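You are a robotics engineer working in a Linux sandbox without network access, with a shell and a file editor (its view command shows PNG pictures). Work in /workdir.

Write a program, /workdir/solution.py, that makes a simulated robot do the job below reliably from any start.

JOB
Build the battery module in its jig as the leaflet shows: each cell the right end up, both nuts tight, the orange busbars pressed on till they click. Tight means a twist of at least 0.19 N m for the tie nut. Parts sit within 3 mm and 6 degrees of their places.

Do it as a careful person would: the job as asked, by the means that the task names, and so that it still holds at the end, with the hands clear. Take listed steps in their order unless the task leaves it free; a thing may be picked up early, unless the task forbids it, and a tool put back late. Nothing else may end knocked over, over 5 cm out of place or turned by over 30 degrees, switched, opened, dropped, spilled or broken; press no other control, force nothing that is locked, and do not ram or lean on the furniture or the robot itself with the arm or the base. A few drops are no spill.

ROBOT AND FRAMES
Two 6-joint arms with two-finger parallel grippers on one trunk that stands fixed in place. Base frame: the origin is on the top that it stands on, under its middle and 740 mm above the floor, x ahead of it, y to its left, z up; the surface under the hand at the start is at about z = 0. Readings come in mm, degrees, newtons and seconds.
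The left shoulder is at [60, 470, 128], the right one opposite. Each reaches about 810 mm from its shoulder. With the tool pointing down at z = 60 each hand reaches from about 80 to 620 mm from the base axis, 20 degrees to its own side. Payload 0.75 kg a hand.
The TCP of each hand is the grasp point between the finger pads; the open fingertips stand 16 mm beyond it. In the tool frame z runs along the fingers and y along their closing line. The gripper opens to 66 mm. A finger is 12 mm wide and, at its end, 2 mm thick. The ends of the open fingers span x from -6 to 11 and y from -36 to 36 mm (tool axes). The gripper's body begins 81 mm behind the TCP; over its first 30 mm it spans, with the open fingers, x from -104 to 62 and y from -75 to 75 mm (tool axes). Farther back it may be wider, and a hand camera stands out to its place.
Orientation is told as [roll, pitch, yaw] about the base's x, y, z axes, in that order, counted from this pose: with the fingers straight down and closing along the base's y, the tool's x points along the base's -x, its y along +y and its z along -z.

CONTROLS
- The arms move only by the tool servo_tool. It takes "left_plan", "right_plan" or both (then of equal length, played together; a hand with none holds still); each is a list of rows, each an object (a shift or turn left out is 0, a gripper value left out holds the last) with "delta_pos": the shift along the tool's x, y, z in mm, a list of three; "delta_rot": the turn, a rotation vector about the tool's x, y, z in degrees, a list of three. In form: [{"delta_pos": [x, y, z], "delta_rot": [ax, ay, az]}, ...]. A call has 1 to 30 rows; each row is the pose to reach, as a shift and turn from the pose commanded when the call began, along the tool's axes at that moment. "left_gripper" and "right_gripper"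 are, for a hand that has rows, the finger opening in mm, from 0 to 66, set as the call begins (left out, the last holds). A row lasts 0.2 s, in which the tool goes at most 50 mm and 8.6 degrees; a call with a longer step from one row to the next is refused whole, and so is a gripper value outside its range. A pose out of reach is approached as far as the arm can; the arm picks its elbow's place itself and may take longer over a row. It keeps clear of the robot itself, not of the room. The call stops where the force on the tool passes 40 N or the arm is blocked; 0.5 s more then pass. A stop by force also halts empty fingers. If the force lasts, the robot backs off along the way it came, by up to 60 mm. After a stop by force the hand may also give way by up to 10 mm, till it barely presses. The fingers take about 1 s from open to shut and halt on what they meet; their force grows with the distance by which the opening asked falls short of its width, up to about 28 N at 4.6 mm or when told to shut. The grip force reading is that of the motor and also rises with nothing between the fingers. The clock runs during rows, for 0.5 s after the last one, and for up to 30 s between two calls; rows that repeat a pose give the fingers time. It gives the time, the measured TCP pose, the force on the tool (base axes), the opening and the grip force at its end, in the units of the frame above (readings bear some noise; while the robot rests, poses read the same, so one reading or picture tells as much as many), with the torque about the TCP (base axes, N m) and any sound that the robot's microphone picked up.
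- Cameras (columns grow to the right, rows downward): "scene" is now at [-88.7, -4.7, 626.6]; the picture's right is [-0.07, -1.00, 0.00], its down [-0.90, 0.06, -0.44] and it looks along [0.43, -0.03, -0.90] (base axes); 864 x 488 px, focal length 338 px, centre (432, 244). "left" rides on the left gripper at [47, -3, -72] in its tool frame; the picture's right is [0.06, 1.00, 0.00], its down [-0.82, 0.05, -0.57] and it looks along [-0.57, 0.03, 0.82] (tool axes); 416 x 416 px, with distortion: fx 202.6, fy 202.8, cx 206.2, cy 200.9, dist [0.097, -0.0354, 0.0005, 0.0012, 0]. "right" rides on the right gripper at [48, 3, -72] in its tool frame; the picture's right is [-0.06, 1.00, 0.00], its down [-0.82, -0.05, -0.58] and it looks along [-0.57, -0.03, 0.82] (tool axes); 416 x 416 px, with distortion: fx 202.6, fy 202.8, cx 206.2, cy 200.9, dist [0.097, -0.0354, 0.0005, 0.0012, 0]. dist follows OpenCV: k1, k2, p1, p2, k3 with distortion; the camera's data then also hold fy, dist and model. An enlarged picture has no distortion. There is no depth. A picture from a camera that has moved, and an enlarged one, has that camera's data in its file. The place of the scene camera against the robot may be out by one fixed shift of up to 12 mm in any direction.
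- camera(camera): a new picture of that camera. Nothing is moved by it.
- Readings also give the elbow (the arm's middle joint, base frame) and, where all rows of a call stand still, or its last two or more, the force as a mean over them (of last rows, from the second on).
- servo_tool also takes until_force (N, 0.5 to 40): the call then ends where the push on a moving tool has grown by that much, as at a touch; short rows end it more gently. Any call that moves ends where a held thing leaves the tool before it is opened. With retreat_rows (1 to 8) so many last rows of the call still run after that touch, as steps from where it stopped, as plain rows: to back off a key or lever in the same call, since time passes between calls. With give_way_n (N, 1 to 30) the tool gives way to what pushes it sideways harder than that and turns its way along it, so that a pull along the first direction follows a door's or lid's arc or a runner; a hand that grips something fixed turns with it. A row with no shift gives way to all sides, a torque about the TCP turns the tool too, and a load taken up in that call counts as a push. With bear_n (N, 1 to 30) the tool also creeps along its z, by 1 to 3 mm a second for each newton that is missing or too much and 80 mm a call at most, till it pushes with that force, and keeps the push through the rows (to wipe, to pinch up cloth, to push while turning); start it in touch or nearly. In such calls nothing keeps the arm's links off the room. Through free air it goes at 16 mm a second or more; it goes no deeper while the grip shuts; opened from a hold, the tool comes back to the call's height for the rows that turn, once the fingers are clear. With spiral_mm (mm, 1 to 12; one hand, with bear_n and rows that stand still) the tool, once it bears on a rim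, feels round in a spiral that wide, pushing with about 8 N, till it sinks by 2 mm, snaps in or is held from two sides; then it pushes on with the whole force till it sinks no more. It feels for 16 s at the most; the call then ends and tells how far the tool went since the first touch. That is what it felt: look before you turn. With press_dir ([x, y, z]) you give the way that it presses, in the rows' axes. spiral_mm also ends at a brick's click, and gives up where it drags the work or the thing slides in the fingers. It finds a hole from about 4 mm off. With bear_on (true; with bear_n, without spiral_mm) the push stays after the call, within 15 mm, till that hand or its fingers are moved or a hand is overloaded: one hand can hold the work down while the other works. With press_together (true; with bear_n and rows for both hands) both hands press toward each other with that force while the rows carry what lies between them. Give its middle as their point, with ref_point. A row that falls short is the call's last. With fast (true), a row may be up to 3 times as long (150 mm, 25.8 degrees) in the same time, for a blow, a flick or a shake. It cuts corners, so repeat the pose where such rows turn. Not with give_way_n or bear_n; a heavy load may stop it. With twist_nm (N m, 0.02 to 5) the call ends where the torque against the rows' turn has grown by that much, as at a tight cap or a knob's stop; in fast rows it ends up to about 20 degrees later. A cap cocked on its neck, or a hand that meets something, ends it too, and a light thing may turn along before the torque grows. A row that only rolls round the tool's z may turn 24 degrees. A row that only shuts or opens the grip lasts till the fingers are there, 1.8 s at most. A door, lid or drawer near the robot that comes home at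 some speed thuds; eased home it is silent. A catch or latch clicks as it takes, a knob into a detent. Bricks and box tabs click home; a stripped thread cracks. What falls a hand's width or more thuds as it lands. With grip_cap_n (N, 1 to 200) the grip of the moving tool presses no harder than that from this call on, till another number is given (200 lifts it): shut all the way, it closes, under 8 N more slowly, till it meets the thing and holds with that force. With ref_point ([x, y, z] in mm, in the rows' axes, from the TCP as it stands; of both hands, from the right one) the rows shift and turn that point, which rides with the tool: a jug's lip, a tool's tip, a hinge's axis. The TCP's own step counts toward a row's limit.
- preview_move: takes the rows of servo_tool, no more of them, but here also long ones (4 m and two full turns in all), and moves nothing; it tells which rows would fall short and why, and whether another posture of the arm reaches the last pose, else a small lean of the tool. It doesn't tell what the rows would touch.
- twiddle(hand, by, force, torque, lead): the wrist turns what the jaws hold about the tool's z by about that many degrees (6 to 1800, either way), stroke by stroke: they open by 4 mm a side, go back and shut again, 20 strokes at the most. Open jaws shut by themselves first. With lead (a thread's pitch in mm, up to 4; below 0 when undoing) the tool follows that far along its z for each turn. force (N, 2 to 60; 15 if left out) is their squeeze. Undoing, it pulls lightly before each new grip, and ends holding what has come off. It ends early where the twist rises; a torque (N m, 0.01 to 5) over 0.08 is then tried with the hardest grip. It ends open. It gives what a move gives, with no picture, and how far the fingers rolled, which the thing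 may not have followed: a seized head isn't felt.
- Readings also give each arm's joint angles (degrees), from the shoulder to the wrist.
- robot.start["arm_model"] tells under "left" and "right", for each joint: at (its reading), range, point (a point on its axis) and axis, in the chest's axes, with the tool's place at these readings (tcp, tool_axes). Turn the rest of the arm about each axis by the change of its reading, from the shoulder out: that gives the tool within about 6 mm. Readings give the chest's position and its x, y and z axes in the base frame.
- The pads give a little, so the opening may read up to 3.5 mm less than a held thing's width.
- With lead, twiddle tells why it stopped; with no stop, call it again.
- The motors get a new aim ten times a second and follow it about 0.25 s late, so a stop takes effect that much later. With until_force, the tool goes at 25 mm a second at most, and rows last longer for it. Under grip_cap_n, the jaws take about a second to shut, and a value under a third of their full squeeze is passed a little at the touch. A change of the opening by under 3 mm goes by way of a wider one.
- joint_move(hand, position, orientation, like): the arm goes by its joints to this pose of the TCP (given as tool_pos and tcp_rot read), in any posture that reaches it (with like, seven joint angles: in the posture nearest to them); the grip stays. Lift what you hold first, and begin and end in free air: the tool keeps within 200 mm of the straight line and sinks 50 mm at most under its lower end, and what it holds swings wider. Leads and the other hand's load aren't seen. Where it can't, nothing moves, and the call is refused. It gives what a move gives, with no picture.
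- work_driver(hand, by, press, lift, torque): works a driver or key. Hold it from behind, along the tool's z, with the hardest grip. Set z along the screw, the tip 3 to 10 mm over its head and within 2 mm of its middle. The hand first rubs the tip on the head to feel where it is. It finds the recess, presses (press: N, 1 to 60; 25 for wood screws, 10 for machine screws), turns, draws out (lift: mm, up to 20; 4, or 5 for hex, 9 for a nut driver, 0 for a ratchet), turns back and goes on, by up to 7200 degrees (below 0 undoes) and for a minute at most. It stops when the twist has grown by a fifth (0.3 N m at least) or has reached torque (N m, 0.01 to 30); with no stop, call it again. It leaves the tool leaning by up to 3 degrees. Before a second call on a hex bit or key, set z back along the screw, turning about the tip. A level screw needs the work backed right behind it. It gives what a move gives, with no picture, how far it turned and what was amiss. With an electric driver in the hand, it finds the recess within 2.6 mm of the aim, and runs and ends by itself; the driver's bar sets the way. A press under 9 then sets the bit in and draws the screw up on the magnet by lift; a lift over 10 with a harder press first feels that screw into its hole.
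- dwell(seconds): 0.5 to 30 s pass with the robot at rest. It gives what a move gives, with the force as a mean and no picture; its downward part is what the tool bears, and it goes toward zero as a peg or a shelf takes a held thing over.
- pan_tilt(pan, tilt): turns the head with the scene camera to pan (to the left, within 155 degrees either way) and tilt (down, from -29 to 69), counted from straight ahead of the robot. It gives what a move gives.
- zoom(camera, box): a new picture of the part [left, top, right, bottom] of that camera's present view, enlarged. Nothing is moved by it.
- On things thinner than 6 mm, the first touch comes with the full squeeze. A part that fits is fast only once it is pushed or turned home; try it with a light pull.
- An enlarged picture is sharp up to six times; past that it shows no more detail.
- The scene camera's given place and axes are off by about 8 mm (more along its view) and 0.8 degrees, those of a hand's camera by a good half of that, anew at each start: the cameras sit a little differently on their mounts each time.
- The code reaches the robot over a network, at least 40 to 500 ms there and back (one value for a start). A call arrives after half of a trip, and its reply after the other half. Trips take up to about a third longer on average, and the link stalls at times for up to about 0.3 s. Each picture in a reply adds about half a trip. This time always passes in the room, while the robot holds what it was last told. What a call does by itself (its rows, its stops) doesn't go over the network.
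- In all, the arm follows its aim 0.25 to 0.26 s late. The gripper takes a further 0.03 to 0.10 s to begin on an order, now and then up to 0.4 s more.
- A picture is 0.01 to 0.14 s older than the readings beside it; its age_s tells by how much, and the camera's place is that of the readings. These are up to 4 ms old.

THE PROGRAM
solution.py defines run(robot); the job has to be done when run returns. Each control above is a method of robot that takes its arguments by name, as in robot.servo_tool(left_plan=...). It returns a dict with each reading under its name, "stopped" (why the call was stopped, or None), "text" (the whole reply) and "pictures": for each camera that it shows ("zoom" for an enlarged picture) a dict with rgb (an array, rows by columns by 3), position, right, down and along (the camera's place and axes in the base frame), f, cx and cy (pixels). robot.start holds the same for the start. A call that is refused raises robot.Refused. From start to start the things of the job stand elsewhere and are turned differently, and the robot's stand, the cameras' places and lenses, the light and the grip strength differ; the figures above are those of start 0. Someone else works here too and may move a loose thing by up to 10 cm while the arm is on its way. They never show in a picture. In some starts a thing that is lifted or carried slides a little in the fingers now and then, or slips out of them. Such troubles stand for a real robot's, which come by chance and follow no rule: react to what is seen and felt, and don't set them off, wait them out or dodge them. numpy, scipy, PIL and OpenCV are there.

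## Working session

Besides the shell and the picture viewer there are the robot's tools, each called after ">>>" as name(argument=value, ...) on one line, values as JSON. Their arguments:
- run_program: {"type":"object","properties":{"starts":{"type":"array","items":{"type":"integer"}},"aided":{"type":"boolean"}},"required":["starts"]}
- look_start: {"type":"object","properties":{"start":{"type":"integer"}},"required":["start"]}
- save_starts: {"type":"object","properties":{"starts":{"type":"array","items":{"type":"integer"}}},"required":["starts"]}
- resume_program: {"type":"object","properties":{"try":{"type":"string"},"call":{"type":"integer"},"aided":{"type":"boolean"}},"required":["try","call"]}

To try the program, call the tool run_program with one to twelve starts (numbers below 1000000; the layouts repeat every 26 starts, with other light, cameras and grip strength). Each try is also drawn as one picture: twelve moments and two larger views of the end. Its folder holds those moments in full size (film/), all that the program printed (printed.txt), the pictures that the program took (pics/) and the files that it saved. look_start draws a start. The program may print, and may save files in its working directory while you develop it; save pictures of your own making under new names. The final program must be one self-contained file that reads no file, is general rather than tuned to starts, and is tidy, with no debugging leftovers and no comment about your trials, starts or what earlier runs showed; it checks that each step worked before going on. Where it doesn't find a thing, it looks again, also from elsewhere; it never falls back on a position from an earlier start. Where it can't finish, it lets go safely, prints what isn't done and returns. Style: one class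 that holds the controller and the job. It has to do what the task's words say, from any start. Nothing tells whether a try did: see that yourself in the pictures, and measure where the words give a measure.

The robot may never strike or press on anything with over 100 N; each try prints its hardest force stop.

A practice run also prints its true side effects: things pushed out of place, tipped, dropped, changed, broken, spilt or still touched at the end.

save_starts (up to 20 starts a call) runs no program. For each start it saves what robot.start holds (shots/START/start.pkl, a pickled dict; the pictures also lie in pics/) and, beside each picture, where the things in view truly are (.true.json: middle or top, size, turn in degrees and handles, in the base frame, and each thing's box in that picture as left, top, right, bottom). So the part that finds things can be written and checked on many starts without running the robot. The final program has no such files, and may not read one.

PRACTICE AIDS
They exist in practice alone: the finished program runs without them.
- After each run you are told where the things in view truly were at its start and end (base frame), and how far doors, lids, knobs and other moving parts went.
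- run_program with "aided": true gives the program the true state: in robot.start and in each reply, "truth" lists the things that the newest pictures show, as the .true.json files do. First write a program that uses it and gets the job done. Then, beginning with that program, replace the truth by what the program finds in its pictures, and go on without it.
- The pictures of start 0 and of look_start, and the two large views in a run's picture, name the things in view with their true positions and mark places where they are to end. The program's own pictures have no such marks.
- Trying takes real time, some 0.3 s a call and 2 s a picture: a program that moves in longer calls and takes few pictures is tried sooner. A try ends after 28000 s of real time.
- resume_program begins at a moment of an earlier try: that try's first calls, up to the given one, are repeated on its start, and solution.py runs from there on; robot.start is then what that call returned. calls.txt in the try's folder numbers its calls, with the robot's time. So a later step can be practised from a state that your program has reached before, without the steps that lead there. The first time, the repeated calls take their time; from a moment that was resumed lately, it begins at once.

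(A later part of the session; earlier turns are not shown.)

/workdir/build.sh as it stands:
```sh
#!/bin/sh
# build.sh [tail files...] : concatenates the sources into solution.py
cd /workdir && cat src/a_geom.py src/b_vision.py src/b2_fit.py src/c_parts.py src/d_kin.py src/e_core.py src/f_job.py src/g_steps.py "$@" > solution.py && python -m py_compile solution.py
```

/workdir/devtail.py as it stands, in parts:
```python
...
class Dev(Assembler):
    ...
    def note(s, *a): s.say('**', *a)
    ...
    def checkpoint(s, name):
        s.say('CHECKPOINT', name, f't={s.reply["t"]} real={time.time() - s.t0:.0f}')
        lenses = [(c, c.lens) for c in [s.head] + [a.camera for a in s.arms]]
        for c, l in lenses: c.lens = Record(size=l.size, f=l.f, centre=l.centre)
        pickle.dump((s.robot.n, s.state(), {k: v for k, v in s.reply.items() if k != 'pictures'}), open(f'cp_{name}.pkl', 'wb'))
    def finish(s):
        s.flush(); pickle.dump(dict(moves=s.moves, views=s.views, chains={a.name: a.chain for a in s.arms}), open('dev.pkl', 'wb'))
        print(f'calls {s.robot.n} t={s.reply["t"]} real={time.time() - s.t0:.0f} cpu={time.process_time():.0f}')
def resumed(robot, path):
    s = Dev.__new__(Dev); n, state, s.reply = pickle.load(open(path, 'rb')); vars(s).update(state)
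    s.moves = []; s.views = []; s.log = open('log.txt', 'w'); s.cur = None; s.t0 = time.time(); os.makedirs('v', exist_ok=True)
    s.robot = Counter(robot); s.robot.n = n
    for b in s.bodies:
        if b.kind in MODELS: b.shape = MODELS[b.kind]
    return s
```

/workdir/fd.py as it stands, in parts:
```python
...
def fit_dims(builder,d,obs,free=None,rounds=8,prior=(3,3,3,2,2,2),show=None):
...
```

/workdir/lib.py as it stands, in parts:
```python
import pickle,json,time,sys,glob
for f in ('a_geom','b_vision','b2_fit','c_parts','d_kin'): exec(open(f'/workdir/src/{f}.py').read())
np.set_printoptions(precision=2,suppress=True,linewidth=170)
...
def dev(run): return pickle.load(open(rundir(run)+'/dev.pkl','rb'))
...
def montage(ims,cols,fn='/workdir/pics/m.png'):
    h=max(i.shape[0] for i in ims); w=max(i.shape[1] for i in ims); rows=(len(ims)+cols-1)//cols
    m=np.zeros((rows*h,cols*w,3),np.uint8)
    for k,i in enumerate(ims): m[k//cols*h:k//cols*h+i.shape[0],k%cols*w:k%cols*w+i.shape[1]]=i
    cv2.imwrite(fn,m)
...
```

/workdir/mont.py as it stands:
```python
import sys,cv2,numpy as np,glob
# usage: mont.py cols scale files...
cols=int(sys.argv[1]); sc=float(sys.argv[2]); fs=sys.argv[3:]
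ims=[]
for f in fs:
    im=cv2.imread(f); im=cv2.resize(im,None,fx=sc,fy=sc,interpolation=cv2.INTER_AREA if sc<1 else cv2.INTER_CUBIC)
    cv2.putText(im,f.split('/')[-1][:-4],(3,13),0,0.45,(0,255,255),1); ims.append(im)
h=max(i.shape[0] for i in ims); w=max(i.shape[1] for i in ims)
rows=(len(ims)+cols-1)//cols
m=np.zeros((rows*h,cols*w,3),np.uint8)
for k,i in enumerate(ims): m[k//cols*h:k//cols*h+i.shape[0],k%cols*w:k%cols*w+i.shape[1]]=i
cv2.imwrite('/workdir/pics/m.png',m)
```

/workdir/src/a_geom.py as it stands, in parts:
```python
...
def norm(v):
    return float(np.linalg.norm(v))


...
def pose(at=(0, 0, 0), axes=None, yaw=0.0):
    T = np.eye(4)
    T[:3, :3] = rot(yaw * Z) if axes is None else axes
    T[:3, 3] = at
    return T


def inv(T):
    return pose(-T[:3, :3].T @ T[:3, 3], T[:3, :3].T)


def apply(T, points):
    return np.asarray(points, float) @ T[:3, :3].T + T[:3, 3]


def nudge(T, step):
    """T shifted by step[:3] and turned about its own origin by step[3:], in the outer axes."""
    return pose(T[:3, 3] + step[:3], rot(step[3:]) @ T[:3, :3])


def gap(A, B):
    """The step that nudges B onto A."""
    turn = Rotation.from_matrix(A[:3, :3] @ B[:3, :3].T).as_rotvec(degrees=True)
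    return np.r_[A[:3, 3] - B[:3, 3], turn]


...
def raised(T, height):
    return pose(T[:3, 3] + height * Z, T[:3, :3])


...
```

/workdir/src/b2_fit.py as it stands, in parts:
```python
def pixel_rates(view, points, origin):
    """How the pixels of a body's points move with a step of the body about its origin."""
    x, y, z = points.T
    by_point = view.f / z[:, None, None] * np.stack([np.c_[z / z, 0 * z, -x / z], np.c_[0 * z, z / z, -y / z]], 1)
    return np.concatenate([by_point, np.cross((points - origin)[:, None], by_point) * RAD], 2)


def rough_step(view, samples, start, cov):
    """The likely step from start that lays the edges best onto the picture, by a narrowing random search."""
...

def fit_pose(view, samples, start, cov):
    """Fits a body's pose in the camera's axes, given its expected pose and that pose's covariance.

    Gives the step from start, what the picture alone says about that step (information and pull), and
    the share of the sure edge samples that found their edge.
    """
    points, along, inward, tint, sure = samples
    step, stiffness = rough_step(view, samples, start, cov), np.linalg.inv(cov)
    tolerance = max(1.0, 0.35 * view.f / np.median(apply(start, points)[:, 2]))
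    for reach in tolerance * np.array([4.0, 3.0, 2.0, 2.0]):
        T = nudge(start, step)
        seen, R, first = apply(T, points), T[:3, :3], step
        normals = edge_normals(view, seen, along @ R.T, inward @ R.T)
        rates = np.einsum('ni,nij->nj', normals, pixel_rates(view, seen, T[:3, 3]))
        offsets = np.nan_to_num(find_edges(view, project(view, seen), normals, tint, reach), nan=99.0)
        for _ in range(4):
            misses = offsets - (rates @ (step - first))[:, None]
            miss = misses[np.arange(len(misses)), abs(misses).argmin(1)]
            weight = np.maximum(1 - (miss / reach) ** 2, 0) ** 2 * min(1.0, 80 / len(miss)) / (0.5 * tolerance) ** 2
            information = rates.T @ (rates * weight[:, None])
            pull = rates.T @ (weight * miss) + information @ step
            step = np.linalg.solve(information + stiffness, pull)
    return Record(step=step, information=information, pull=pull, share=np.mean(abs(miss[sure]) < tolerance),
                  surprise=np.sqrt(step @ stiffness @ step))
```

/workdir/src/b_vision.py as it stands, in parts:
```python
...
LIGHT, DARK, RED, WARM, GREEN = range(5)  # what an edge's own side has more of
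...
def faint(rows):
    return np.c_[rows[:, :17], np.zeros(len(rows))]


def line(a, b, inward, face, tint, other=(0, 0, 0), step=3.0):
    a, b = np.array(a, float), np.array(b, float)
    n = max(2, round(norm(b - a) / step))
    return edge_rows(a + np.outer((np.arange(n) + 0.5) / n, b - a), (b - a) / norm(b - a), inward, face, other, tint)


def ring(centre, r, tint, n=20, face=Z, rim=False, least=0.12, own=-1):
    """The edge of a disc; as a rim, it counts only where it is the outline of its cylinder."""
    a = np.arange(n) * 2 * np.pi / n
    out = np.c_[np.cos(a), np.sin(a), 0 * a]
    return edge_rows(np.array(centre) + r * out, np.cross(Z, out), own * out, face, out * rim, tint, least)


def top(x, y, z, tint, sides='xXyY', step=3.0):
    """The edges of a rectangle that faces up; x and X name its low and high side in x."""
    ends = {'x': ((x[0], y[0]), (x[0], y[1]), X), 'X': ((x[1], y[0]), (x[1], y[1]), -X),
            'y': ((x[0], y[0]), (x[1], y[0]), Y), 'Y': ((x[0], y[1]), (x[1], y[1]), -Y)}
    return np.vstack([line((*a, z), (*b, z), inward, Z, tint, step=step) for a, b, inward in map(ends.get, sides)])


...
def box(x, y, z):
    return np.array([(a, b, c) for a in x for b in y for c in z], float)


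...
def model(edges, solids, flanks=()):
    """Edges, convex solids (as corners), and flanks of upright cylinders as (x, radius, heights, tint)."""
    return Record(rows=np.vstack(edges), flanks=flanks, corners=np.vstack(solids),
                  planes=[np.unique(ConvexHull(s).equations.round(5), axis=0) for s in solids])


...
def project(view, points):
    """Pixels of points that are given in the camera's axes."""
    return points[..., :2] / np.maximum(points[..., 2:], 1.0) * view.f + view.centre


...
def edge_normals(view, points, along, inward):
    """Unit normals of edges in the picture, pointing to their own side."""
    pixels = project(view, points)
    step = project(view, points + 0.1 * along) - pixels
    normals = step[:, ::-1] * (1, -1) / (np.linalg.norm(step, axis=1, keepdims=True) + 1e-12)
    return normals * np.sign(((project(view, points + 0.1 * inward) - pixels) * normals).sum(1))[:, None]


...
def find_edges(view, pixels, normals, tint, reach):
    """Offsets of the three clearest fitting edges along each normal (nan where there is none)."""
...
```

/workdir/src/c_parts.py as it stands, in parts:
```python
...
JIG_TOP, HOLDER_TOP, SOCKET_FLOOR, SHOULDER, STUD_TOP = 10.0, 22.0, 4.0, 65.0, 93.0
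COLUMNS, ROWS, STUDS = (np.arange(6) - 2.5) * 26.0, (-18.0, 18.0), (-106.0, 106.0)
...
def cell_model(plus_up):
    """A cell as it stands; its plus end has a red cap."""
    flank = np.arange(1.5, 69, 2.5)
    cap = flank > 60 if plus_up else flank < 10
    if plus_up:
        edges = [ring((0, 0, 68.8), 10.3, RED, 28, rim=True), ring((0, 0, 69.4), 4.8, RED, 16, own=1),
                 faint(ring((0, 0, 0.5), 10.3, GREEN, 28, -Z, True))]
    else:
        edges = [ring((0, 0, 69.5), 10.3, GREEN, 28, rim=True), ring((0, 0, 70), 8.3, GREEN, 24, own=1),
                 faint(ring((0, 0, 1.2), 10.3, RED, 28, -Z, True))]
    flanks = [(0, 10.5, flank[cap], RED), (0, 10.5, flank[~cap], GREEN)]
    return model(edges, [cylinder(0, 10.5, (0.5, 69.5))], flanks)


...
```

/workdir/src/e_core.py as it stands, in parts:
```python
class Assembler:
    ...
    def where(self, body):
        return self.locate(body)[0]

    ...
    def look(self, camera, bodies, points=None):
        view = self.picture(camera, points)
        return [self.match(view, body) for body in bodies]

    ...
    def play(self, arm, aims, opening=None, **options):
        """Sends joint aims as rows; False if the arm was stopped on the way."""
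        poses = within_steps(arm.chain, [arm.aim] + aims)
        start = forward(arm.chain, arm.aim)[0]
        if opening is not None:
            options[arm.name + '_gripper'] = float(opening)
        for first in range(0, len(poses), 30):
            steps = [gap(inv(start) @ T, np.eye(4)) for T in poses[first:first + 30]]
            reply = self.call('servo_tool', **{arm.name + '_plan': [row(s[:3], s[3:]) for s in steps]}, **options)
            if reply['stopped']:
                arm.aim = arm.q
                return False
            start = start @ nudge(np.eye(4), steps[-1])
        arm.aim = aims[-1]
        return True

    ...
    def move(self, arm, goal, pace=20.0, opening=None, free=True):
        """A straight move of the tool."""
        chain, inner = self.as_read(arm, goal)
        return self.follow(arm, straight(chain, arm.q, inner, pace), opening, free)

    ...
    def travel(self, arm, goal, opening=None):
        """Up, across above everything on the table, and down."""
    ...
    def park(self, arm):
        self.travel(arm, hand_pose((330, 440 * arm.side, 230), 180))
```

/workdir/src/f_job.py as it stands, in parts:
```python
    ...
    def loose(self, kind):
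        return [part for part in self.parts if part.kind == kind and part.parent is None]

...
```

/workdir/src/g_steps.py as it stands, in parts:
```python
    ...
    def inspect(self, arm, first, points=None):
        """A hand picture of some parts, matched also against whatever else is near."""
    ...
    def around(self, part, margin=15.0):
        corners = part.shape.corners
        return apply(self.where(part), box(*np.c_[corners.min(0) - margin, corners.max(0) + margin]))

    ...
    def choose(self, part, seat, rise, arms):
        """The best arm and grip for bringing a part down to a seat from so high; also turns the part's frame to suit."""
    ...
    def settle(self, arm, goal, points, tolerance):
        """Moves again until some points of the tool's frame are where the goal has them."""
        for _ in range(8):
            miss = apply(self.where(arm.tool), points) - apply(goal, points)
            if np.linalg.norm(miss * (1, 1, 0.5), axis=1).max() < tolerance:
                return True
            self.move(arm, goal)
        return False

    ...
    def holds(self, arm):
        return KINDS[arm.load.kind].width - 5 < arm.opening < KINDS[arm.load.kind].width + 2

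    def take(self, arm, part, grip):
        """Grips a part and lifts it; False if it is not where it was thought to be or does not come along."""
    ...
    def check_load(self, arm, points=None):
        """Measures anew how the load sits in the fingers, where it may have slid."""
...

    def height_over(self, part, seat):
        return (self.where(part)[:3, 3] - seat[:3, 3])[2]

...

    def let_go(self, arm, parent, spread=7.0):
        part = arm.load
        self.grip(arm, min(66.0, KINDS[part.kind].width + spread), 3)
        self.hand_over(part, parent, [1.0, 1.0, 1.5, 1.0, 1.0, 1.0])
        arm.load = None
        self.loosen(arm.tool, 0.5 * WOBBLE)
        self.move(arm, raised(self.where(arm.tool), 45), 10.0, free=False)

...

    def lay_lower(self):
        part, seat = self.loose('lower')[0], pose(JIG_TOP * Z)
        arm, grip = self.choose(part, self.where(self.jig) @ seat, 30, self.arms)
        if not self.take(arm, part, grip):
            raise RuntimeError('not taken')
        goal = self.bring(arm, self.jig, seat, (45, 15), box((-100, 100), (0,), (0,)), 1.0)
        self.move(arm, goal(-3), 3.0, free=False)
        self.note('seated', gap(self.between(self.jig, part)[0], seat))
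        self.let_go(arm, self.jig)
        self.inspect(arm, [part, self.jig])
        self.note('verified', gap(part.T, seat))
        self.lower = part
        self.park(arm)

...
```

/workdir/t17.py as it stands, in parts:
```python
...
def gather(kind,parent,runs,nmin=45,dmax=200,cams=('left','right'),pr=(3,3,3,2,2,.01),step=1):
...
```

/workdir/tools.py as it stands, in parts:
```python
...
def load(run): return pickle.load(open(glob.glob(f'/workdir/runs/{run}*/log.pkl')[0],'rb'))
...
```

```bash
cd /workdir && cat > ed.py <<'E'
def sub(f,a,b):
    f='/workdir/'+(f if '.' in f else 'src/'+f+'.py'); s=open(f).read(); assert s.count(a)>=1,(f,a); open(f,'w').write(s.replace(a,b))
def between(f,a,b,new):
    f='/workdir/'+(f if '.' in f else 'src/'+f+'.py'); s=open(f).read(); i=s.index(a); j=s.index(b,i) if b else len(s); open(f,'w').write(s[:i]+new+s[j:])
E
python - <<'E'
from ed import *
between('c_parts',"        edges = [ring((0, 0, 68.8)","    flanks = [(0, 10.5",'''        edges = [ring((0, 0, 69.3), 10.45, RED, 28, rim=True), ring((0, 0, 69.8), 4.4, LIGHT, 16),
                 faint(ring((0, 0, 0.5), 10.4, GREEN, 28, -Z, True))]
    else:
        edges = [ring((0, 0, 69.7), 10.45, GREEN, 28, rim=True), ring((0, 0, 70), 8.6, GREEN, 24, own=1),
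                 faint(ring((0, 0, 1.3), 10.4, RED, 28, -Z, True))]
''')
sub('e_core',"range(0, len(poses), 30)","range(0, len(poses), 20)")
sub('e_core',"first:first + 30","first:first + 20")
sub('g_steps',"miss * (1, 1, 0.5)","miss * (1, 1, 0.35)")
between('g_steps',"    def height_over(","    def let_go(",'''    def rise(self, part, place):
        """How high a part is over a place."""
        return self.between(place.parent, part)[0][2, 3] - place.seat[2, 3]

    def over(self, arm, place, height):
        """The tool's pose that holds its load so high over a place."""
        return raised(self.where(place.parent) @ place.seat, height) @ inv(arm.load.T)

    def line_up(self, arm, place, height, tolerance):
        """Looks at the load and its place, and holds the one right over the other."""
        target = apply(self.where(place.parent) @ place.seat, box((-40, 40), (-40, 40), (20,)))
        if not (self.holds(arm) and self.check_load(arm, target)):
            raise RuntimeError('lost')
        self.settle(arm, self.over(arm, place, height), apply(arm.load.T, place.keys), tolerance)

    def bring(self, arm, place, height):
        self.travel(arm, self.over(arm, place, height))
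        self.line_up(arm, place, height, 2.5)

    def feed_in(self, arm, place, mouth, tolerance):
        """Lowers the load past a height at which it may catch; where it does, lifts it and aims anew."""
        for _ in range(6):
            self.move(arm, self.over(arm, place, mouth + 4), 12.0)
            self.line_up(arm, place, mouth + 4, tolerance)
            self.move(arm, self.over(arm, place, mouth - 7), 4.0, free=False)
            self.note('entered', mouth, gap(self.between(place.parent, arm.load)[0], place.seat))
            if self.rise(arm.load, place) < mouth - 3:
                return
        raise RuntimeError('caught')

    def lower_to(self, arm, place, height):
        self.move(arm, self.over(arm, place, height), 4.0, free=False)
        self.note('lowered', height, gap(self.between(place.parent, arm.load)[0], place.seat))

''')
between('g_steps',"    def lay_lower(",None,'''    def fetch(self, kind, place, rise, arms):
        seat = self.where(place.parent) @ place.seat
        part = min(self.loose(kind), key=lambda other: norm(self.where(other)[:3, 3] - seat[:3, 3]))
        arm, grip = self.choose(part, seat, rise, arms)
        if not self.take(arm, part, grip):
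            raise RuntimeError('not taken')
        return arm, part

    def lay_lower(self):
        place = Record(parent=self.jig, seat=pose(JIG_TOP * Z), keys=box((-100, 100), (0,), (0,)))
        arm, part = self.fetch('lower', place, 30, self.arms)
        self.bring(arm, place, 45)
        self.feed_in(arm, place, 10, 1.0)
        self.lower_to(arm, place, -3)
        self.let_go(arm, self.jig)
        self.inspect(arm, [part, self.jig])
        self.note('verified', gap(part.T, place.seat))
        self.lower = part
        self.park(arm)

    def insert_cell(self, kind, x, y):
        place = Record(parent=self.lower, seat=pose((x, y, SOCKET_FLOOR)), keys=[0 * Z])
        arm, part = self.fetch(kind, place, 40, self.arms[:1])
        self.bring(arm, place, 82)
        self.feed_in(arm, place, 18, 0.7)
        self.lower_to(arm, place, -2)
        self.let_go(arm, self.lower, 6.0)
        self.inspect(arm, [self.lower, part], self.around(part, 40))
        self.note('verified', gap(part.T, place.seat))

    def insert_plate(self):
        place = Record(parent=self.lower, seat=pose(HOLDER_TOP * Z), keys=box((-85, 85), (0,), (0,)))
        arm, part = self.fetch('plate', place, 60, self.arms)
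        self.bring(arm, place, 82)
        self.feed_in(arm, place, 52, 0.7)
        self.lower_to(arm, place, 34)
        self.lower_to(arm, place, 21)
        self.let_go(arm, self.lower, 4.0)
        part.T = raised(part.T, -self.rise(part, place))
        self.inspect(arm, [self.lower, part])
        self.note('verified', gap(part.T, place.seat))
        self.park(arm)

    def lay_upper(self):
        place = Record(parent=self.lower, seat=pose(SHOULDER * Z), keys=box(STUDS, (0,), (0,)))
        arm, part = self.fetch('upper', place, 40, self.arms)
        self.bring(arm, place, 50)
        self.feed_in(arm, place, 28, 0.7)
        self.lower_to(arm, place, 10)
        self.lower_to(arm, place, -3)
        self.let_go(arm, self.lower)
        self.inspect(arm, [self.lower, part])
        self.note('verified', gap(part.T, place.seat))
        self.upper = part
        self.park(arm)
''')
E
cat > x3.py <<'E'
def run(robot):
    s = resumed(robot, '/workdir/runs/012_start1/cp_plus.pkl')
    try:
        s.insert_plate(); s.checkpoint('plate')
        s.lay_upper(); s.checkpoint('upper')
    finally:
        s.finish()
E
./build.sh devtail.py x3.py; grep CHECK runs/012_start1/log.txt
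```

```text
[40] CHECKPOINT setup t=79.8 real=123
[62] CHECKPOINT lower t=118.8 real=167
[202] CHECKPOINT minus t=326.8 real=421
[338] CHECKPOINT plus t=532.9 real=677
```

>>> resume_program(try="012_start1", call=338)

```text
start 1: the program crashed; ended at 686 s after 112 calls; force stops 0; side effects: bm upper is still touched; picture: runs/015_start1/film.png
truly, at the start (base frame, mm): lower cell holder middle [86.0, -235.0, 47.0], turned -106.0 degrees; cooling plate middle [115.0, 138.0, 21.0], turned -82.0 degrees; upper cell holder middle [308.0, -268.0, 7.0], turned 109.0 degrees; module cell middle [397.0, 362.0, 39.0], turned -77.0 degrees; module cell middle [342.0, 395.0, 39.0], turned -30.0 degrees; module cell middle [362.0, 309.0, 39.0], turned 17.0 degrees; module cell middle [431.0, 415.0, 39.0], turned 64.0 degrees; module cell middle [461.0, 287.0, 39.0], turned 111.0 degrees; module cell middle [371.0, 266.0, 39.0], turned 158.0 degrees; module cell middle [416.0, 276.0, 39.0], turned -155.0 degrees; module cell middle [352.0, 352.0, 39.0], turned -108.0 degrees; module cell middle [406.0, 319.0, 39.0], turned -61.0 degrees; module cell middle [441.0, 372.0, 39.0], turned -14.0 degrees; module cell middle [387.0, 405.0, 39.0], turned 33.0 degrees; module cell middle [451.0, 329.0, 39.0], turned 80.0 degrees; insulated busbar middle [408.0, 143.0, 17.0], turned -91.0 degrees
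truly, at the end (base frame, mm): lower cell holder middle [272.0, 60.0, 57.0], turned -90.0 degrees; cooling plate middle [268.0, 68.0, 75.0], turned -86.0 degrees; upper cell holder middle [271.0, 59.0, 110.0], turned 91.0 degrees; module cell middle [290.0, 74.0, 49.0], turned -133.0 degrees; module cell middle [251.0, 125.0, 50.0], turned -11.0 degrees; module cell middle [291.0, -5.0, 49.0], turned -53.0 degrees; module cell middle [290.0, 99.0, 49.0], turned -24.0 degrees; module cell middle [253.0, 73.0, 49.0], turned 37.0 degrees; module cell middle [254.0, 21.0, 49.0], turned 108.0 degrees; module cell middle [255.0, -5.0, 49.0], turned 135.0 degrees; module cell middle [253.0, 47.0, 49.0], turned -177.0 degrees; module cell middle [291.0, 21.0, 49.0], turned -126.0 degrees; module cell middle [291.0, 125.0, 49.0], turned -81.0 degrees; module cell middle [252.0, 99.0, 50.0], turned -34.0 degrees; module cell middle [290.0, 47.0, 49.0], turned 11.0 degrees; insulated busbar middle [408.0, 143.0, 17.0], turned -91.0 degrees
calls 450 t=685.5 real=294 cpu=5
Traceback (most recent call last):
  File "solution.py", line 1231, in run
    s.lay_upper(); s.checkpoint('upper')
    ~~~~~~~~~~~^^
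  File "solution.py", line 1153, in lay_upper
    self.feed_in(arm, place, 28, 0.7)
    ~~~~~~~~~~~~^^^^^^^^^^^^^^^^^^^^^
  File "solution.py", line 1081, in feed_in
    raise RuntimeError('caught')
RuntimeError: caught
```

```bash
cd /workdir && grep -vE 'sees (busbar|plus|minus|jig|nut)' runs/015_start1/log.txt | cut -c1-140 | head -95
```

```text
[338] ** choice plate left 0.7 180 [ 1.08 -0.   47.25 -0.   -8.   -0.  ]
[339] l move to [115.6 135.5 111. ] err=[ 1.36 -1.11  0.29 -0.47  0.08 -0.04] F=[1.2, -0.5, 3.8] g=30.1 
[340]    l sees plate28 ok n=107 share=0.93 surp=1.8 step=[ 0.82  0.12  1.06  0.16 -0.03 -0.07]
[341] l move to [115.1 136.8  67.2] err=[-0.04  0.66  1.08 -0.15  0.1  -0.04] F=[-1.2, -0.9, 3.2] g=30.1 
[342]    l sees plate28 ok n=109 share=0.96 surp=1.3 step=[ 0.22 -1.01 -0.11  0.01 -0.   -0.16]
[343] l move to [116.1 136.2  65.9] err=[ 0.61  0.46 -0.17 -0.01 -0.07  0.14] F=[0.0, 6.8, 1.2] g=30.1 
[344] l move (contact) to [114.6 135.3  46.6] err=[-0.91 -0.4  -0.46 -0.1  -0.12 -0.1 ] F=[0.4, -0.2, 3.6] g=30.1 
[345] ** gripped 11.4 25.9 [-1.11 -0.19 -1.86  0.08 -0.08 -0.11]
[346] l move (contact) to [114.9 136.7  89.5] err=[ 0.59  1.12 -0.63  0.4  -0.05  0.46] F=[-0.2, -0.6, -6.9] g=11.4 
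[347]    l sees plate28 ok n=101 share=0.83 surp=4.7 step=[-1.8  -4.05 -2.18 -1.32  1.72 -0.16]
[347] ** in hand [ 4.03 -1.28 47.37  1.97  6.88 -0.07] 11.4
[348] l move to [271.1  61.9 161.4] err=[-1.73  0.17  0.25 -0.01 -0.03 -0.15] F=[-0.1, -1.2, 3.1] g=11.4 
[349]    l sees plate28 ok n=109 share=0.68 surp=3.5 step=[-0.83 -2.34 -1.06  0.04  1.29 -0.04]
[349] ** in hand [ 1.96 -2.14 48.57  3.26  6.92 -0.13] 11.4
[350] l move to [271.6  64.4 161.4] err=[-0.93  0.21 -1.02  0.2   0.03  0.09] F=[5.6, -8.9, 1.7] g=11.4 
[351] l move to [272.7  62.2 140. ] err=[ 0.12 -1.99  3.49 -0.5  -0.06 -0.  ] F=[0.6, -4.6, 4.6] g=11.4 
[352]    l sees plate28 ok n=111 share=0.50 surp=2.5 step=[ 0.29 -0.06 -0.03 -1.25 -0.06 -0.32]
[352] ** in hand [ 1.91 -1.94 48.65  3.17  5.69  0.09] 11.4
[353] l move to [272.7  63.  136.2] err=[ 0.22 -0.22 -0.34  0.04  0.01 -0.03] F=[-3.5, 8.7, -3.1] g=11.4 
[354] l move (contact) to [272.8  61.9 127.4] err=[ 0.34 -1.27  1.85 -0.16  0.   -0.09] F=[0.3, -2.1, 4.4] g=11.4 
[354] ** entered 52 [ 1.62  0.21 46.85  0.   -0.17 -0.09]
[355] l move (contact) to [272.1  62.5 115.9] err=[-0.33 -0.71  1.35 -0.37 -0.2  -0.03] F=[0.3, -2.0, 4.9] g=11.4 
[355] ** lowered 34 [ 1.17 -0.25 35.34  0.21 -0.38 -0.03]
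[356] l move (contact) to [272.5  61.1 110.6] err=[ 0.   -2.14  9.04 -0.98 -0.4  -0.36] F=[-1.5, -2.1, 16.8] g=11.4 
[356] ** lowered 21 [ 3.12  0.25 30.08  0.41 -0.99 -0.37]
[358] l move (contact) to [272.7  62.  154.6] err=[ 0.19  1.03 -1.13  0.28  0.03 -0.07] F=[-0.5, -0.5, -5.0] g=16.5 
[359]    l sees lower14 ok n=19 share=0.58 surp=0.7 step=[ 0.09  0.22  0.07  0.01 -0.01  0.14]
[359]    l sees plate28 NO n=89 share=0.33 surp=4.6 step=[ 2.66 -1.37  4.05 -1.05  1.35 -2.1 ]
[359] ** verified [ 3.33  0.3  -0.01  0.4  -0.94 -0.39]
[360] l move to [332.6 439.9 229.8] err=[ 2.12 -0.07  0.11  0.25  0.04 -0.1 ] F=[5.0, -0.5, 2.4] g=16.5 
[360] CHECKPOINT plate t=565.6 real=47
[360] ** choice upper right 5.4 180 [ -0.01   0.    19.31  21.94  -0.   178.66]
[362] r move to [ 309.8 -270.8   82.7] err=[ 0.94 -0.76 -0.65 -0.18 -0.36 -0.07] F=[1.0, 0.7, 5.0] g=66.1 
[363]    r sees upper15 ok n=265 share=0.99 surp=1.5 step=[-0.61  1.55  0.41 -0.05  0.05 -0.1 ]
[364] r move to [ 308.  -267.5   38. ] err=[-0.5   2.51 -0.27 -0.09  0.15 -0.11] F=[1.5, -0.2, 4.0] g=66.1 
[365]    r sees upper15 ok n=266 share=1.00 surp=1.6 step=[ 0.05  0.64 -0.29 -0.16  0.23  0.05]
[366] r move to [ 306.9 -269.7   37.8] err=[-1.75  0.23 -0.34 -0.01  0.09  0.48] F=[3.9, 3.3, -0.7] g=66.1 
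[367] r move to [ 309.3 -269.7   38.6] err=[ 0.64  0.14  0.46 -0.07 -0.04 -0.14] F=[-5.6, -3.4, 1.4] g=66.1 
[368] r move (contact) to [ 308.8 -269.5   19.6] err=[ 0.15  0.28  0.39  0.11  0.03 -0.02] F=[0.9, 2.1, 4.8] g=66.1 
[369] ** gripped 61.0 26.7 [0.02 0.26 0.2  0.11 0.01 0.01]
[370] r move (contact) to [ 308.1 -270.5   62.8] err=[-0.5  -1.01 -1.57 -0.24  0.11  0.02] F=[0.4, -0.2, -8.0] g=61.0 
[371]    r sees upper15 ok n=269 share=0.84 surp=0.4 step=[ 0.12 -0.1  -0.23 -0.06  0.24 -0.  ]
[371] ** in hand [   5.18    0.04   19.04  -22.07   -0.43 -178.59] 61.0
[372] r move to [277.5  57.  156.1] err=[ 4.19 -4.88 11.34  0.78 -0.48 -0.71] F=[-2.4, -8.0, -5.9] g=61.0 
[373]    r sees upper15 ok n=269 share=0.80 surp=1.0 step=[-0.   -0.07  0.    0.58  0.02  0.02]
[373] ** in hand [   5.23    0.04   19.03  -21.2    -0.45 -178.7 ] 61.0
[374] r move to [277.9  58.8 149.2] err=[ 4.74 -2.63  4.58  0.42 -0.37 -0.71] F=[-5.4, -15.6, -2.2] g=61.0 
[375] r move to [277.3  59.4 148.4] err=[ 4.17 -2.02  3.76  0.11 -0.19 -0.56] F=[-2.1, -11.6, 0.1] g=61.0 
[376] r move to [276.8  61.  144.9] err=[ 3.67 -0.42  0.25  0.11 -0.19 -0.56] F=[4.1, -0.5, 4.0] g=61.0 
[377] r move to [276.1  60.6 144.9] err=[ 2.98 -0.81  0.24  0.1   0.01 -0.62] F=[6.5, 10.3, 0.9] g=61.0 
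[378] r move to [275.9  60.4 144.5] err=[ 2.68 -1.01 -0.16 -0.    0.1  -0.6 ] F=[2.5, -2.1, -0.8] g=61.0 
[379] r move to [275.6  60.6 144.1] err=[ 2.49 -0.81 -0.56 -0.09 -0.2  -0.57] F=[8.8, 11.7, 4.2] g=61.0 
[380] r move to [275.   60.6 145.3] err=[ 1.79 -0.81  0.64 -0.09 -0.1  -0.34] F=[1.1, -4.5, -3.7] g=61.2 
[381] r move to [274.8  60.7 145.4] err=[ 1.59 -0.71  0.73 -0.09 -0.1  -0.34] F=[2.0, -2.0, -1.4] g=61.2 
[382] r move to [275.1  63.  135.7] err=[ 1.96  1.52  9.13  1.02 -0.54 -0.35] F=[6.5, 5.5, 10.6] g=60.9 
[383]    r sees upper15 NO n=267 share=0.70 surp=8.5 step=[ 0.12  0.32  0.55  4.98 -0.1  -0.3 ]
[384]    r sees upper15 ok n=267 share=0.81 surp=0.6 step=[ 0.04  0.62  0.19  5.11 -0.2  -0.43]
[384] ** in hand [   4.59    0.     19.    -13.21   -0.07 -179.04] 60.9
[385] r move to [276.2  64.4 132.9] err=[ 3.01  1.9   6.56  1.19 -0.48 -0.83] F=[-2.1, -11.4, 2.1] g=60.9 
[386] r move to [275.2  61.7 128.8] err=[ 2.04 -0.79  2.42  0.18 -0.24 -0.99] F=[2.9, -3.0, 7.0] g=60.9 
[387] r move to [273.2  61.1 125.5] err=[ 0.05 -1.38 -0.81 -0.44  0.23  0.28] F=[-3.9, -19.2, 0.8] g=60.9 
[388] r move to [272.3  60.9 125.4] err=[-0.84 -1.57 -0.93 -0.23  0.14  0.47] F=[6.3, 8.6, 0.4] g=60.9 
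[389] r move to [271.9  61.1 125.1] err=[-1.23 -1.37 -1.23 -0.64  0.21  0.68] F=[-6.8, -20.7, -0.1] g=60.9 
[390] r move to [272.   60.6 123.6] err=[-1.13 -1.87 -2.74 -0.53  0.12  0.56] F=[8.1, 11.9, 4.2] g=60.9 
[391] r move to [272.3  60.8 123.5] err=[-0.83 -1.67 -2.85 -0.63  0.21  0.38] F=[-4.5, -18.3, 1.9] g=60.9 
[392] r move to [273.4  60.8 123.7] err=[ 0.27 -1.67 -2.65 -0.62  0.02  0.05] F=[7.3, 8.6, 3.2] g=60.9 
[393] r move (contact) to [273.   60.6 123.4] err=[-0.14 -1.91  8.04 -0.01 -0.25  0.22] F=[6.3, 6.2, 8.5] g=60.9 
[393] ** entered 28 [ 2.02 -0.13 29.04  0.25 -0.01  0.21]
[394] r move to [273.   60.8 123.4] err=[-0.12 -1.67 -2.96 -0.53  0.12  0.16] F=[-7.0, -23.3, -1.4] g=60.9 
[395]    r sees upper15 NO n=266 share=0.17 surp=3.1 step=[-0.03 -0.82 -0.8  -0.28  0.09 -0.02]
[396]    r sees upper15 ok n=266 share=0.81 surp=1.0 step=[-0.12  1.11  0.31  8.74  0.64 -0.29]
[396] ** in hand [   3.44    0.1    18.84    0.48   -0.91 -179.26] 60.9
[397] r move to [271.6  62.8 123.2] err=[-1.28 -0.92 -2.27 -0.14  0.14 -0.05] F=[-5.4, -19.4, -2.0] g=61.1 
[398] r move to [271.6  62.9 123.2] err=[-1.26 -0.82 -2.32 -0.35  0.22  0.05] F=[-6.9, -19.7, -0.7] g=61.1 
[399] r move to [271.6  62.9 123.2] err=[-1.26 -0.83 -2.33 -0.51  0.3   0.05] F=[-6.8, -18.4, -2.6] g=61.1 
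[400] r move to [271.8  62.6 125.7] err=[-1.06 -1.12  0.17 -0.24  0.13  0.05] F=[-3.8, -13.8, -8.0] g=61.1 
[401] r move to [271.5  62.8 122.9] err=[-1.35 -0.92 -2.64 -0.45  0.22  0.15] F=[4.3, 6.6, 13.9] g=61.1 
[402] r move to [271.6  62.8 122.7] err=[-1.25 -0.92 -2.85 -0.45  0.32  0.05] F=[3.1, 6.8, 12.8] g=61.1 
[403] r move to [271.7  62.9 122.8] err=[-1.16 -0.84 -2.76 -0.56  0.27  0.05] F=[-6.6, -20.7, -2.1] g=61.1 
[404] r move to [272.1  62.6 123. ] err=[-0.76 -1.14 -2.56 -0.57  0.27 -0.05] F=[3.6, 5.7, -0.3] g=61.1 
[405] r move (contact) to [272.5  62.7 122.5] err=[-0.46 -1.29  7.82  0.64 -0.23 -0.24] F=[-7.5, -21.9, 8.1] g=61.1 
[405] ** entered 28 [ 1.19 -0.47 28.69  0.48  1.25 -0.22]
[406] r move to [272.6  62.7 122.5] err=[-0.24 -1.01 -3.06 -0.45  0.22 -0.25] F=[-4.1, -16.9, 1.0] g=61.1 
[407]    r sees upper15 NO n=266 share=0.74 surp=12.1 step=[-0.03  0.47  0.34  7.45  0.14  0.22]
[408]    r sees upper15 ok n=266 share=0.74 surp=0.8 step=[-0.05  0.51  0.28  7.56  0.33  0.24]
[408] ** in hand [   2.92    0.14   18.57   12.31   -1.32 -179.  ] 61.1
[409] r move to [270.4  65.6 130.6] err=[-1.85  1.69  6.6   1.02  0.08  0.05] F=[-5.7, -16.8, -10.9] g=61.1 
[410] r move to [270.4  63.  121.9] err=[-1.83 -0.9  -2.13 -0.43  0.41 -0.06] F=[0.8, 3.9, 13.6] g=61.1 
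[411] r move to [271.2  63.9 125. ] err=[-1.02 -0.05  0.94 -0.03 -0.05 -0.15] F=[-4.7, -14.2, -9.0] g=61.1 
[412] r move to [270.8  63.3 121.9] err=[-1.4  -0.6  -2.15 -0.42  0.3  -0.06] F=[-9.2, -25.0, 0.4] g=61.1 
[413] r move to [271.1  65.2 131.9] err=[-1.11  1.27  7.83  1.03 -0.17 -0.15] F=[-6.6, -15.4, -11.4] g=61.1 
[414] r move to [270.6  63.6 121.9] err=[-1.6  -0.36 -2.1  -0.41  0.21 -0.05] F=[-8.0, -19.2, 2.5] g=61.1 
[415] r move to [271.8  64.2 126.5] err=[-0.46  0.3   2.5   0.3  -0.06 -0.26] F=[-6.8, -16.1, -9.9] g=61.1 
[416] r move to [271.   63.4 121.9] err=[-1.25 -0.5  -2.11 -0.21  0.11  0.13] F=[-6.6, -20.3, 1.7] g=61.1 
[417] r move (contact) to [271.3  63.5 121.7] err=[-1.05 -0.68  8.52  0.49 -0.17 -0.  ] F=[-5.7, -18.0, 11.6] g=61.1 
```

```bash
cd /workdir && python mont.py 3 0.72 runs/015_start1/v/03{40,42,47,49,52,59}.jpg
```

```text
(no output)
```

View /workdir/pics/m.png

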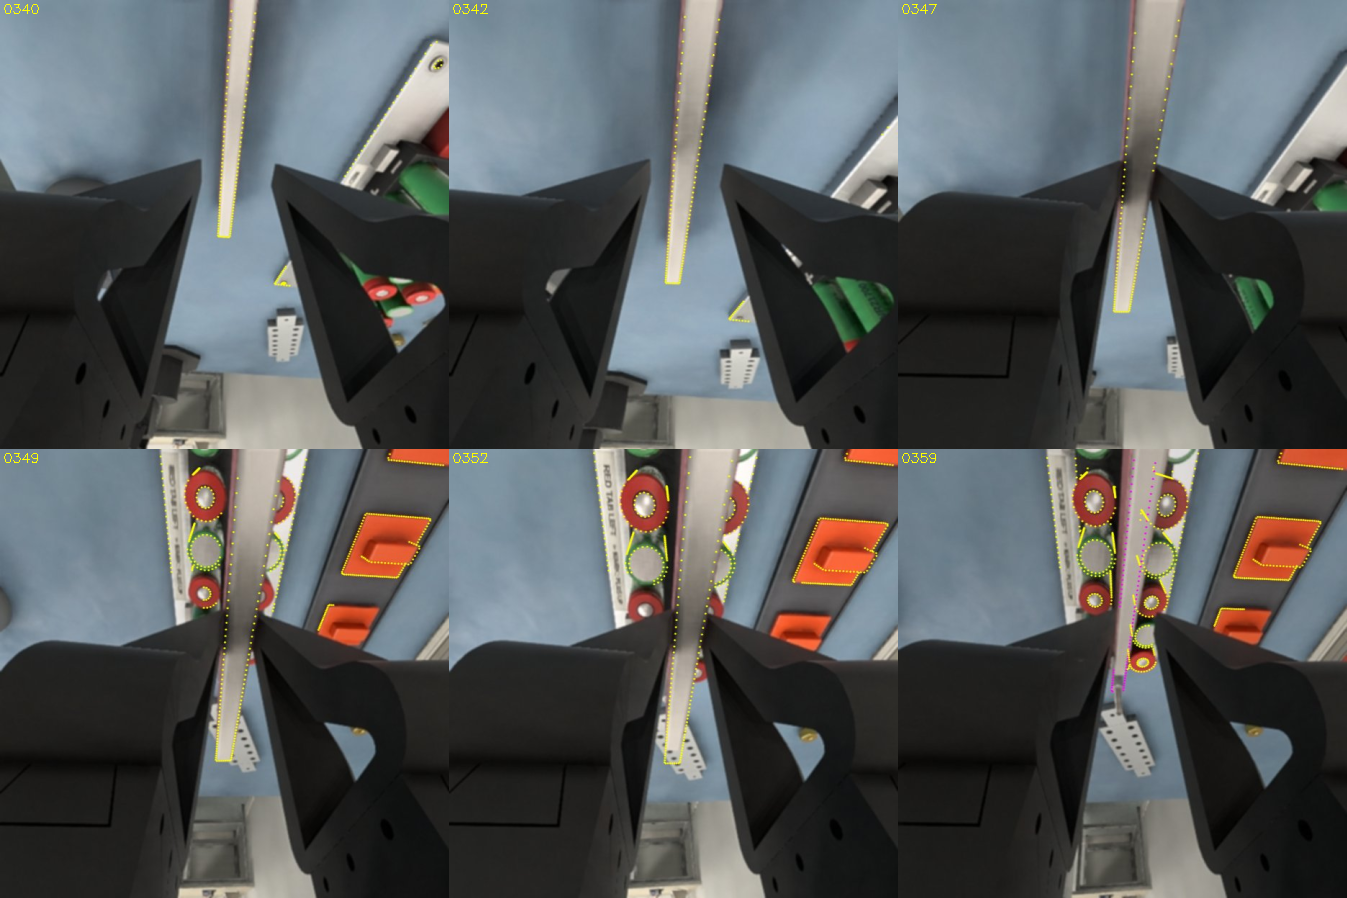

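```bash
cd /workdir && cat > x3.py <<'E'
def run(robot):
    s = resumed(robot, '/workdir/runs/012_start1/cp_plus.pkl')
    try:
        place = Record(parent=s.lower, seat=pose(HOLDER_TOP * Z), keys=box((-85, 85), (0,), (0,)))
        s.look(s.head, s.loose('plate'), s.around(s.loose('plate')[0]))
        arm, part = s.fetch('plate', place, 60, s.arms)
        s.look(s.head, [part], s.around(part))
        s.bring(arm, place, 82); s.checkpoint('over')
        s.look(s.head, [s.jig, part], np.vstack([s.around(part), s.around(s.jig)]))
        s.move(arm, s.over(arm, place, 57))
        s.look(s.head, [s.jig, part], np.vstack([s.around(part), s.around(s.jig)]))
    finally:
        s.finish()
E
./build.sh devtail.py x3.py
```

```text
(no output)
```

>>> resume_program(try="012_start1", call=338)

```text
start 1: the program ran to its end; ended at 550 s after 17 calls; force stops 0; side effects: bm cooler is still touched; picture: runs/016_start1/film.png
truly, at the start (base frame, mm): lower cell holder middle [86.0, -235.0, 47.0], turned -106.0 degrees; cooling plate middle [115.0, 138.0, 21.0], turned -82.0 degrees; upper cell holder middle [308.0, -268.0, 7.0], turned 109.0 degrees; module cell middle [397.0, 362.0, 39.0], turned -77.0 degrees; module cell middle [342.0, 395.0, 39.0], turned -30.0 degrees; module cell middle [362.0, 309.0, 39.0], turned 17.0 degrees; module cell middle [431.0, 415.0, 39.0], turned 64.0 degrees; module cell middle [461.0, 287.0, 39.0], turned 111.0 degrees; module cell middle [371.0, 266.0, 39.0], turned 158.0 degrees; module cell middle [416.0, 276.0, 39.0], turned -155.0 degrees; module cell middle [352.0, 352.0, 39.0], turned -108.0 degrees; module cell middle [406.0, 319.0, 39.0], turned -61.0 degrees; module cell middle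 [441.0, 372.0, 39.0], turned -14.0 degrees; module cell middle [387.0, 405.0, 39.0], turned 33.0 degrees; module cell middle [451.0, 329.0, 39.0], turned 80.0 degrees; insulated busbar middle [408.0, 143.0, 17.0], turned -91.0 degrees
truly, at the end (base frame, mm): lower cell holder middle [272.0, 60.0, 57.0], turned -90.0 degrees; cooling plate middle [272.0, 69.0, 114.0], turned -90.0 degrees; upper cell holder middle [308.0, -268.0, 7.0], turned 109.0 degrees; module cell middle [290.0, 73.0, 49.0], turned -133.0 degrees; module cell middle [254.0, 125.0, 49.0], turned -2.0 degrees; module cell middle [291.0, -4.0, 49.0], turned -55.0 degrees; module cell middle [290.0, 99.0, 49.0], turned -24.0 degrees; module cell middle [255.0, 73.0, 49.0], turned 42.0 degrees; module cell middle [255.0, 21.0, 49.0], turned 110.0 degrees; module cell middle [255.0, -5.0, 49.0], turned 135.0 degrees; module cell middle [254.0, 47.0, 49.0], turned -178.0 degrees; module cell middle [291.0, 21.0, 49.0], turned -126.0 degrees; module cell middle [290.0, 125.0, 49.0], turned -81.0 degrees; module cell middle [254.0, 99.0, 49.0], turned -35.0 degrees; module cell middle [290.0, 47.0, 49.0], turned 11.0 degrees; insulated busbar middle [408.0, 143.0, 17.0], turned -91.0 degrees
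calls 355 t=549.9 real=15 cpu=2
```

```bash
cd /workdir && grep -E 's sees|in hand' runs/016_start1/log.txt; python - <<'E'
from lib import *
D=dev('016'); montage([cv2.imdecode(c['im'],1) for c in D['views'] if c['cam']=='scene'],2)
E
```

```text
[339]    s sees plate28 NO n=218 share=0.99 surp=6.0 step=[ 0.72  0.11  0.46  0.36 -0.83  0.07]
[348] ** in hand [ 4.61 -0.92 47.43  1.38  7.21  0.03] 11.2
[349]    s sees plate28 NO n=162 share=0.75 surp=5.6 step=[ 0.44  2.7   1.21  1.34 -2.76  0.35]
[351] ** in hand [ 2.51 -1.38 47.88  2.15  7.84  0.01] 11.2
[353]    s sees jig12 ok n=221 share=0.93 surp=5.4 step=[-1.92 -0.76  2.02  0.19  0.18 -0.04]
[353]    s sees plate28 ok n=173 share=0.62 surp=4.1 step=[ 3.61 -0.2  -0.21 -0.38 -3.97  0.06]
[355]    s sees jig12 ok n=202 share=0.92 surp=4.1 step=[-1.43 -0.57  1.37  0.17 -0.01 -0.03]
[355]    s sees plate28 NO n=183 share=0.20 surp=3.2 step=[-1.14 -0.28 -0.8   0.32 -0.01 -0.25]
```

View /workdir/pics/m.png

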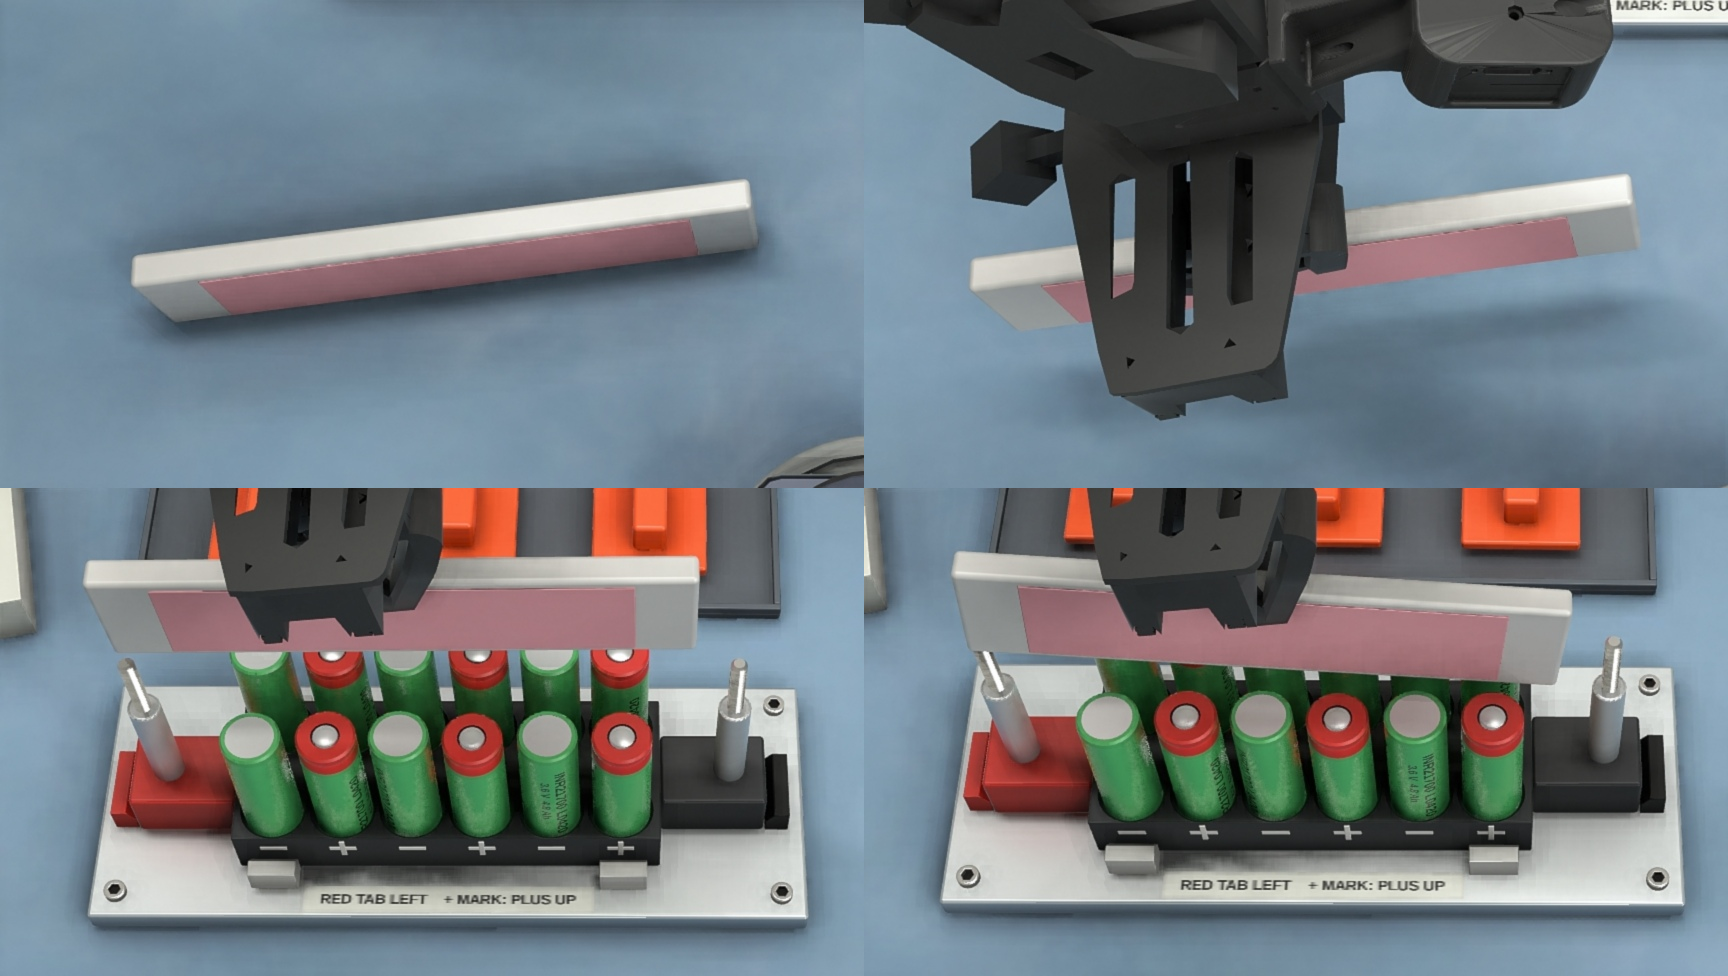

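```bash
cd /workdir && python - <<'E'
from ed import *
between('b2_fit',"def fit_pose(",None,'''def fit_pose(view, samples, start, cov):
    """Fits a body's pose in the camera's axes, given its expected pose and that pose's covariance.

    Gives the step from start, what the picture alone says about that step (information and pull), and
    the share of the sure edge samples that found their edge.  As light and blur make a body look a
    little fatter or thinner, a common offset of its edges is fitted too.
    """
    points, along, inward, tint, sure = samples
    step, stiffness = rough_step(view, samples, start, cov), np.linalg.inv(cov)
    tolerance = max(1.0, 0.35 * view.f / np.median(apply(start, points)[:, 2]))
    swell = 0.0
    for reach in tolerance * np.array([4.0, 3.0, 2.0, 2.0]):
        T = nudge(start, step)
        seen, R = apply(T, points), T[:3, :3]
        normals = edge_normals(view, seen, along @ R.T, inward @ R.T)
        rates = np.einsum('ni,nij->nj', normals, pixel_rates(view, seen, T[:3, 3]))
        by_swell = view.f / seen[:, 2]
        offsets = np.nan_to_num(find_edges(view, project(view, seen), normals, tint, reach), nan=99.0)
        offsets += (rates @ step)[:, None]
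        for _ in range(4):
            misses = offsets - (rates @ step + by_swell * swell)[:, None]
            nearest = np.arange(len(misses)), abs(misses).argmin(1)
            miss, offset = misses[nearest], offsets[nearest]
            weight = np.maximum(1 - (miss / reach) ** 2, 0) ** 2 * min(1.0, 80 / len(miss)) / (0.5 * tolerance) ** 2
            to_swell = weight * by_swell / (weight @ by_swell ** 2 + 1 / 0.15 ** 2)
            weighted = weight[:, None] * (rates - np.outer(by_swell, to_swell @ rates))
            information, pull = weighted.T @ rates, weighted.T @ offset
            step = np.linalg.solve(information + stiffness, pull)
            swell = to_swell @ (offset - rates @ step)
    return Record(step=step, information=information, pull=pull, share=np.mean(abs(miss[sure]) < tolerance),
                  surprise=np.sqrt(step @ stiffness @ step))
''')
E
cat > t19.py <<'E'
from t17 import *
def plate(d):
    w=d['w']; e=[top((-d['L'],d['L']),(-w,w),d['H'],LIGHT,'yY'),top((-d['L'],d['L']),(-w,w),d['H'],LIGHT,'xX',1.5)]
    for s in (-1,1):
        e+=[line((-75,6*s,d['p0']),(75,6*s,d['p0']),Z,s*Y,RED),line((-75,6*s,d['p1']),(75,6*s,d['p1']),-Z,s*Y,RED)]
        e+=[line((x*d['px'],6*s,4),(x*d['px'],6*s,38),-x*X,s*Y,RED) for x in (-1,1)]
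    return model(e,[box((-98.5,98.5),(-5.,5.),(0,41.5))])
R=[f'010_start{n}' for n in range(27,39)]+['016_start1','012_start0','012_start2']
o=gather('plate',None,R,dmax=2000,cams=('scene',),pr=(3,3,.5,.05,.05,1))
o=[(v,T,lambda S,p:np.ones(len(S),bool),pr) for v,T,_,pr in o]
d,a=fit_dims(plate,dict(w=5.2,L=98.3,H=42,p0=2,p1=40,px=78.3),o[::2],free=['w','L','p0','p1','px'],show=[0,5,9,14])
o=gather('plate',None,['016_start1','015_start1'],pr=(3,3,.3,.05,.2,1))
d,b=fit_dims(plate,d,o,free=['w'],show=[0,1])
montage(a+b,3)
E
python t19.py
```

```text
{'w': (5.1, 0.02), 'L': (98.42, 0.1), 'p0': (2.64, 0.15), 'p1': (42.83, 0.1), 'px': (78.34, 0.08)} share [0.96 0.96 0.96] 1
{'w': (5.2, 0.02)} share [0.94 0.96 0.98] 4
```

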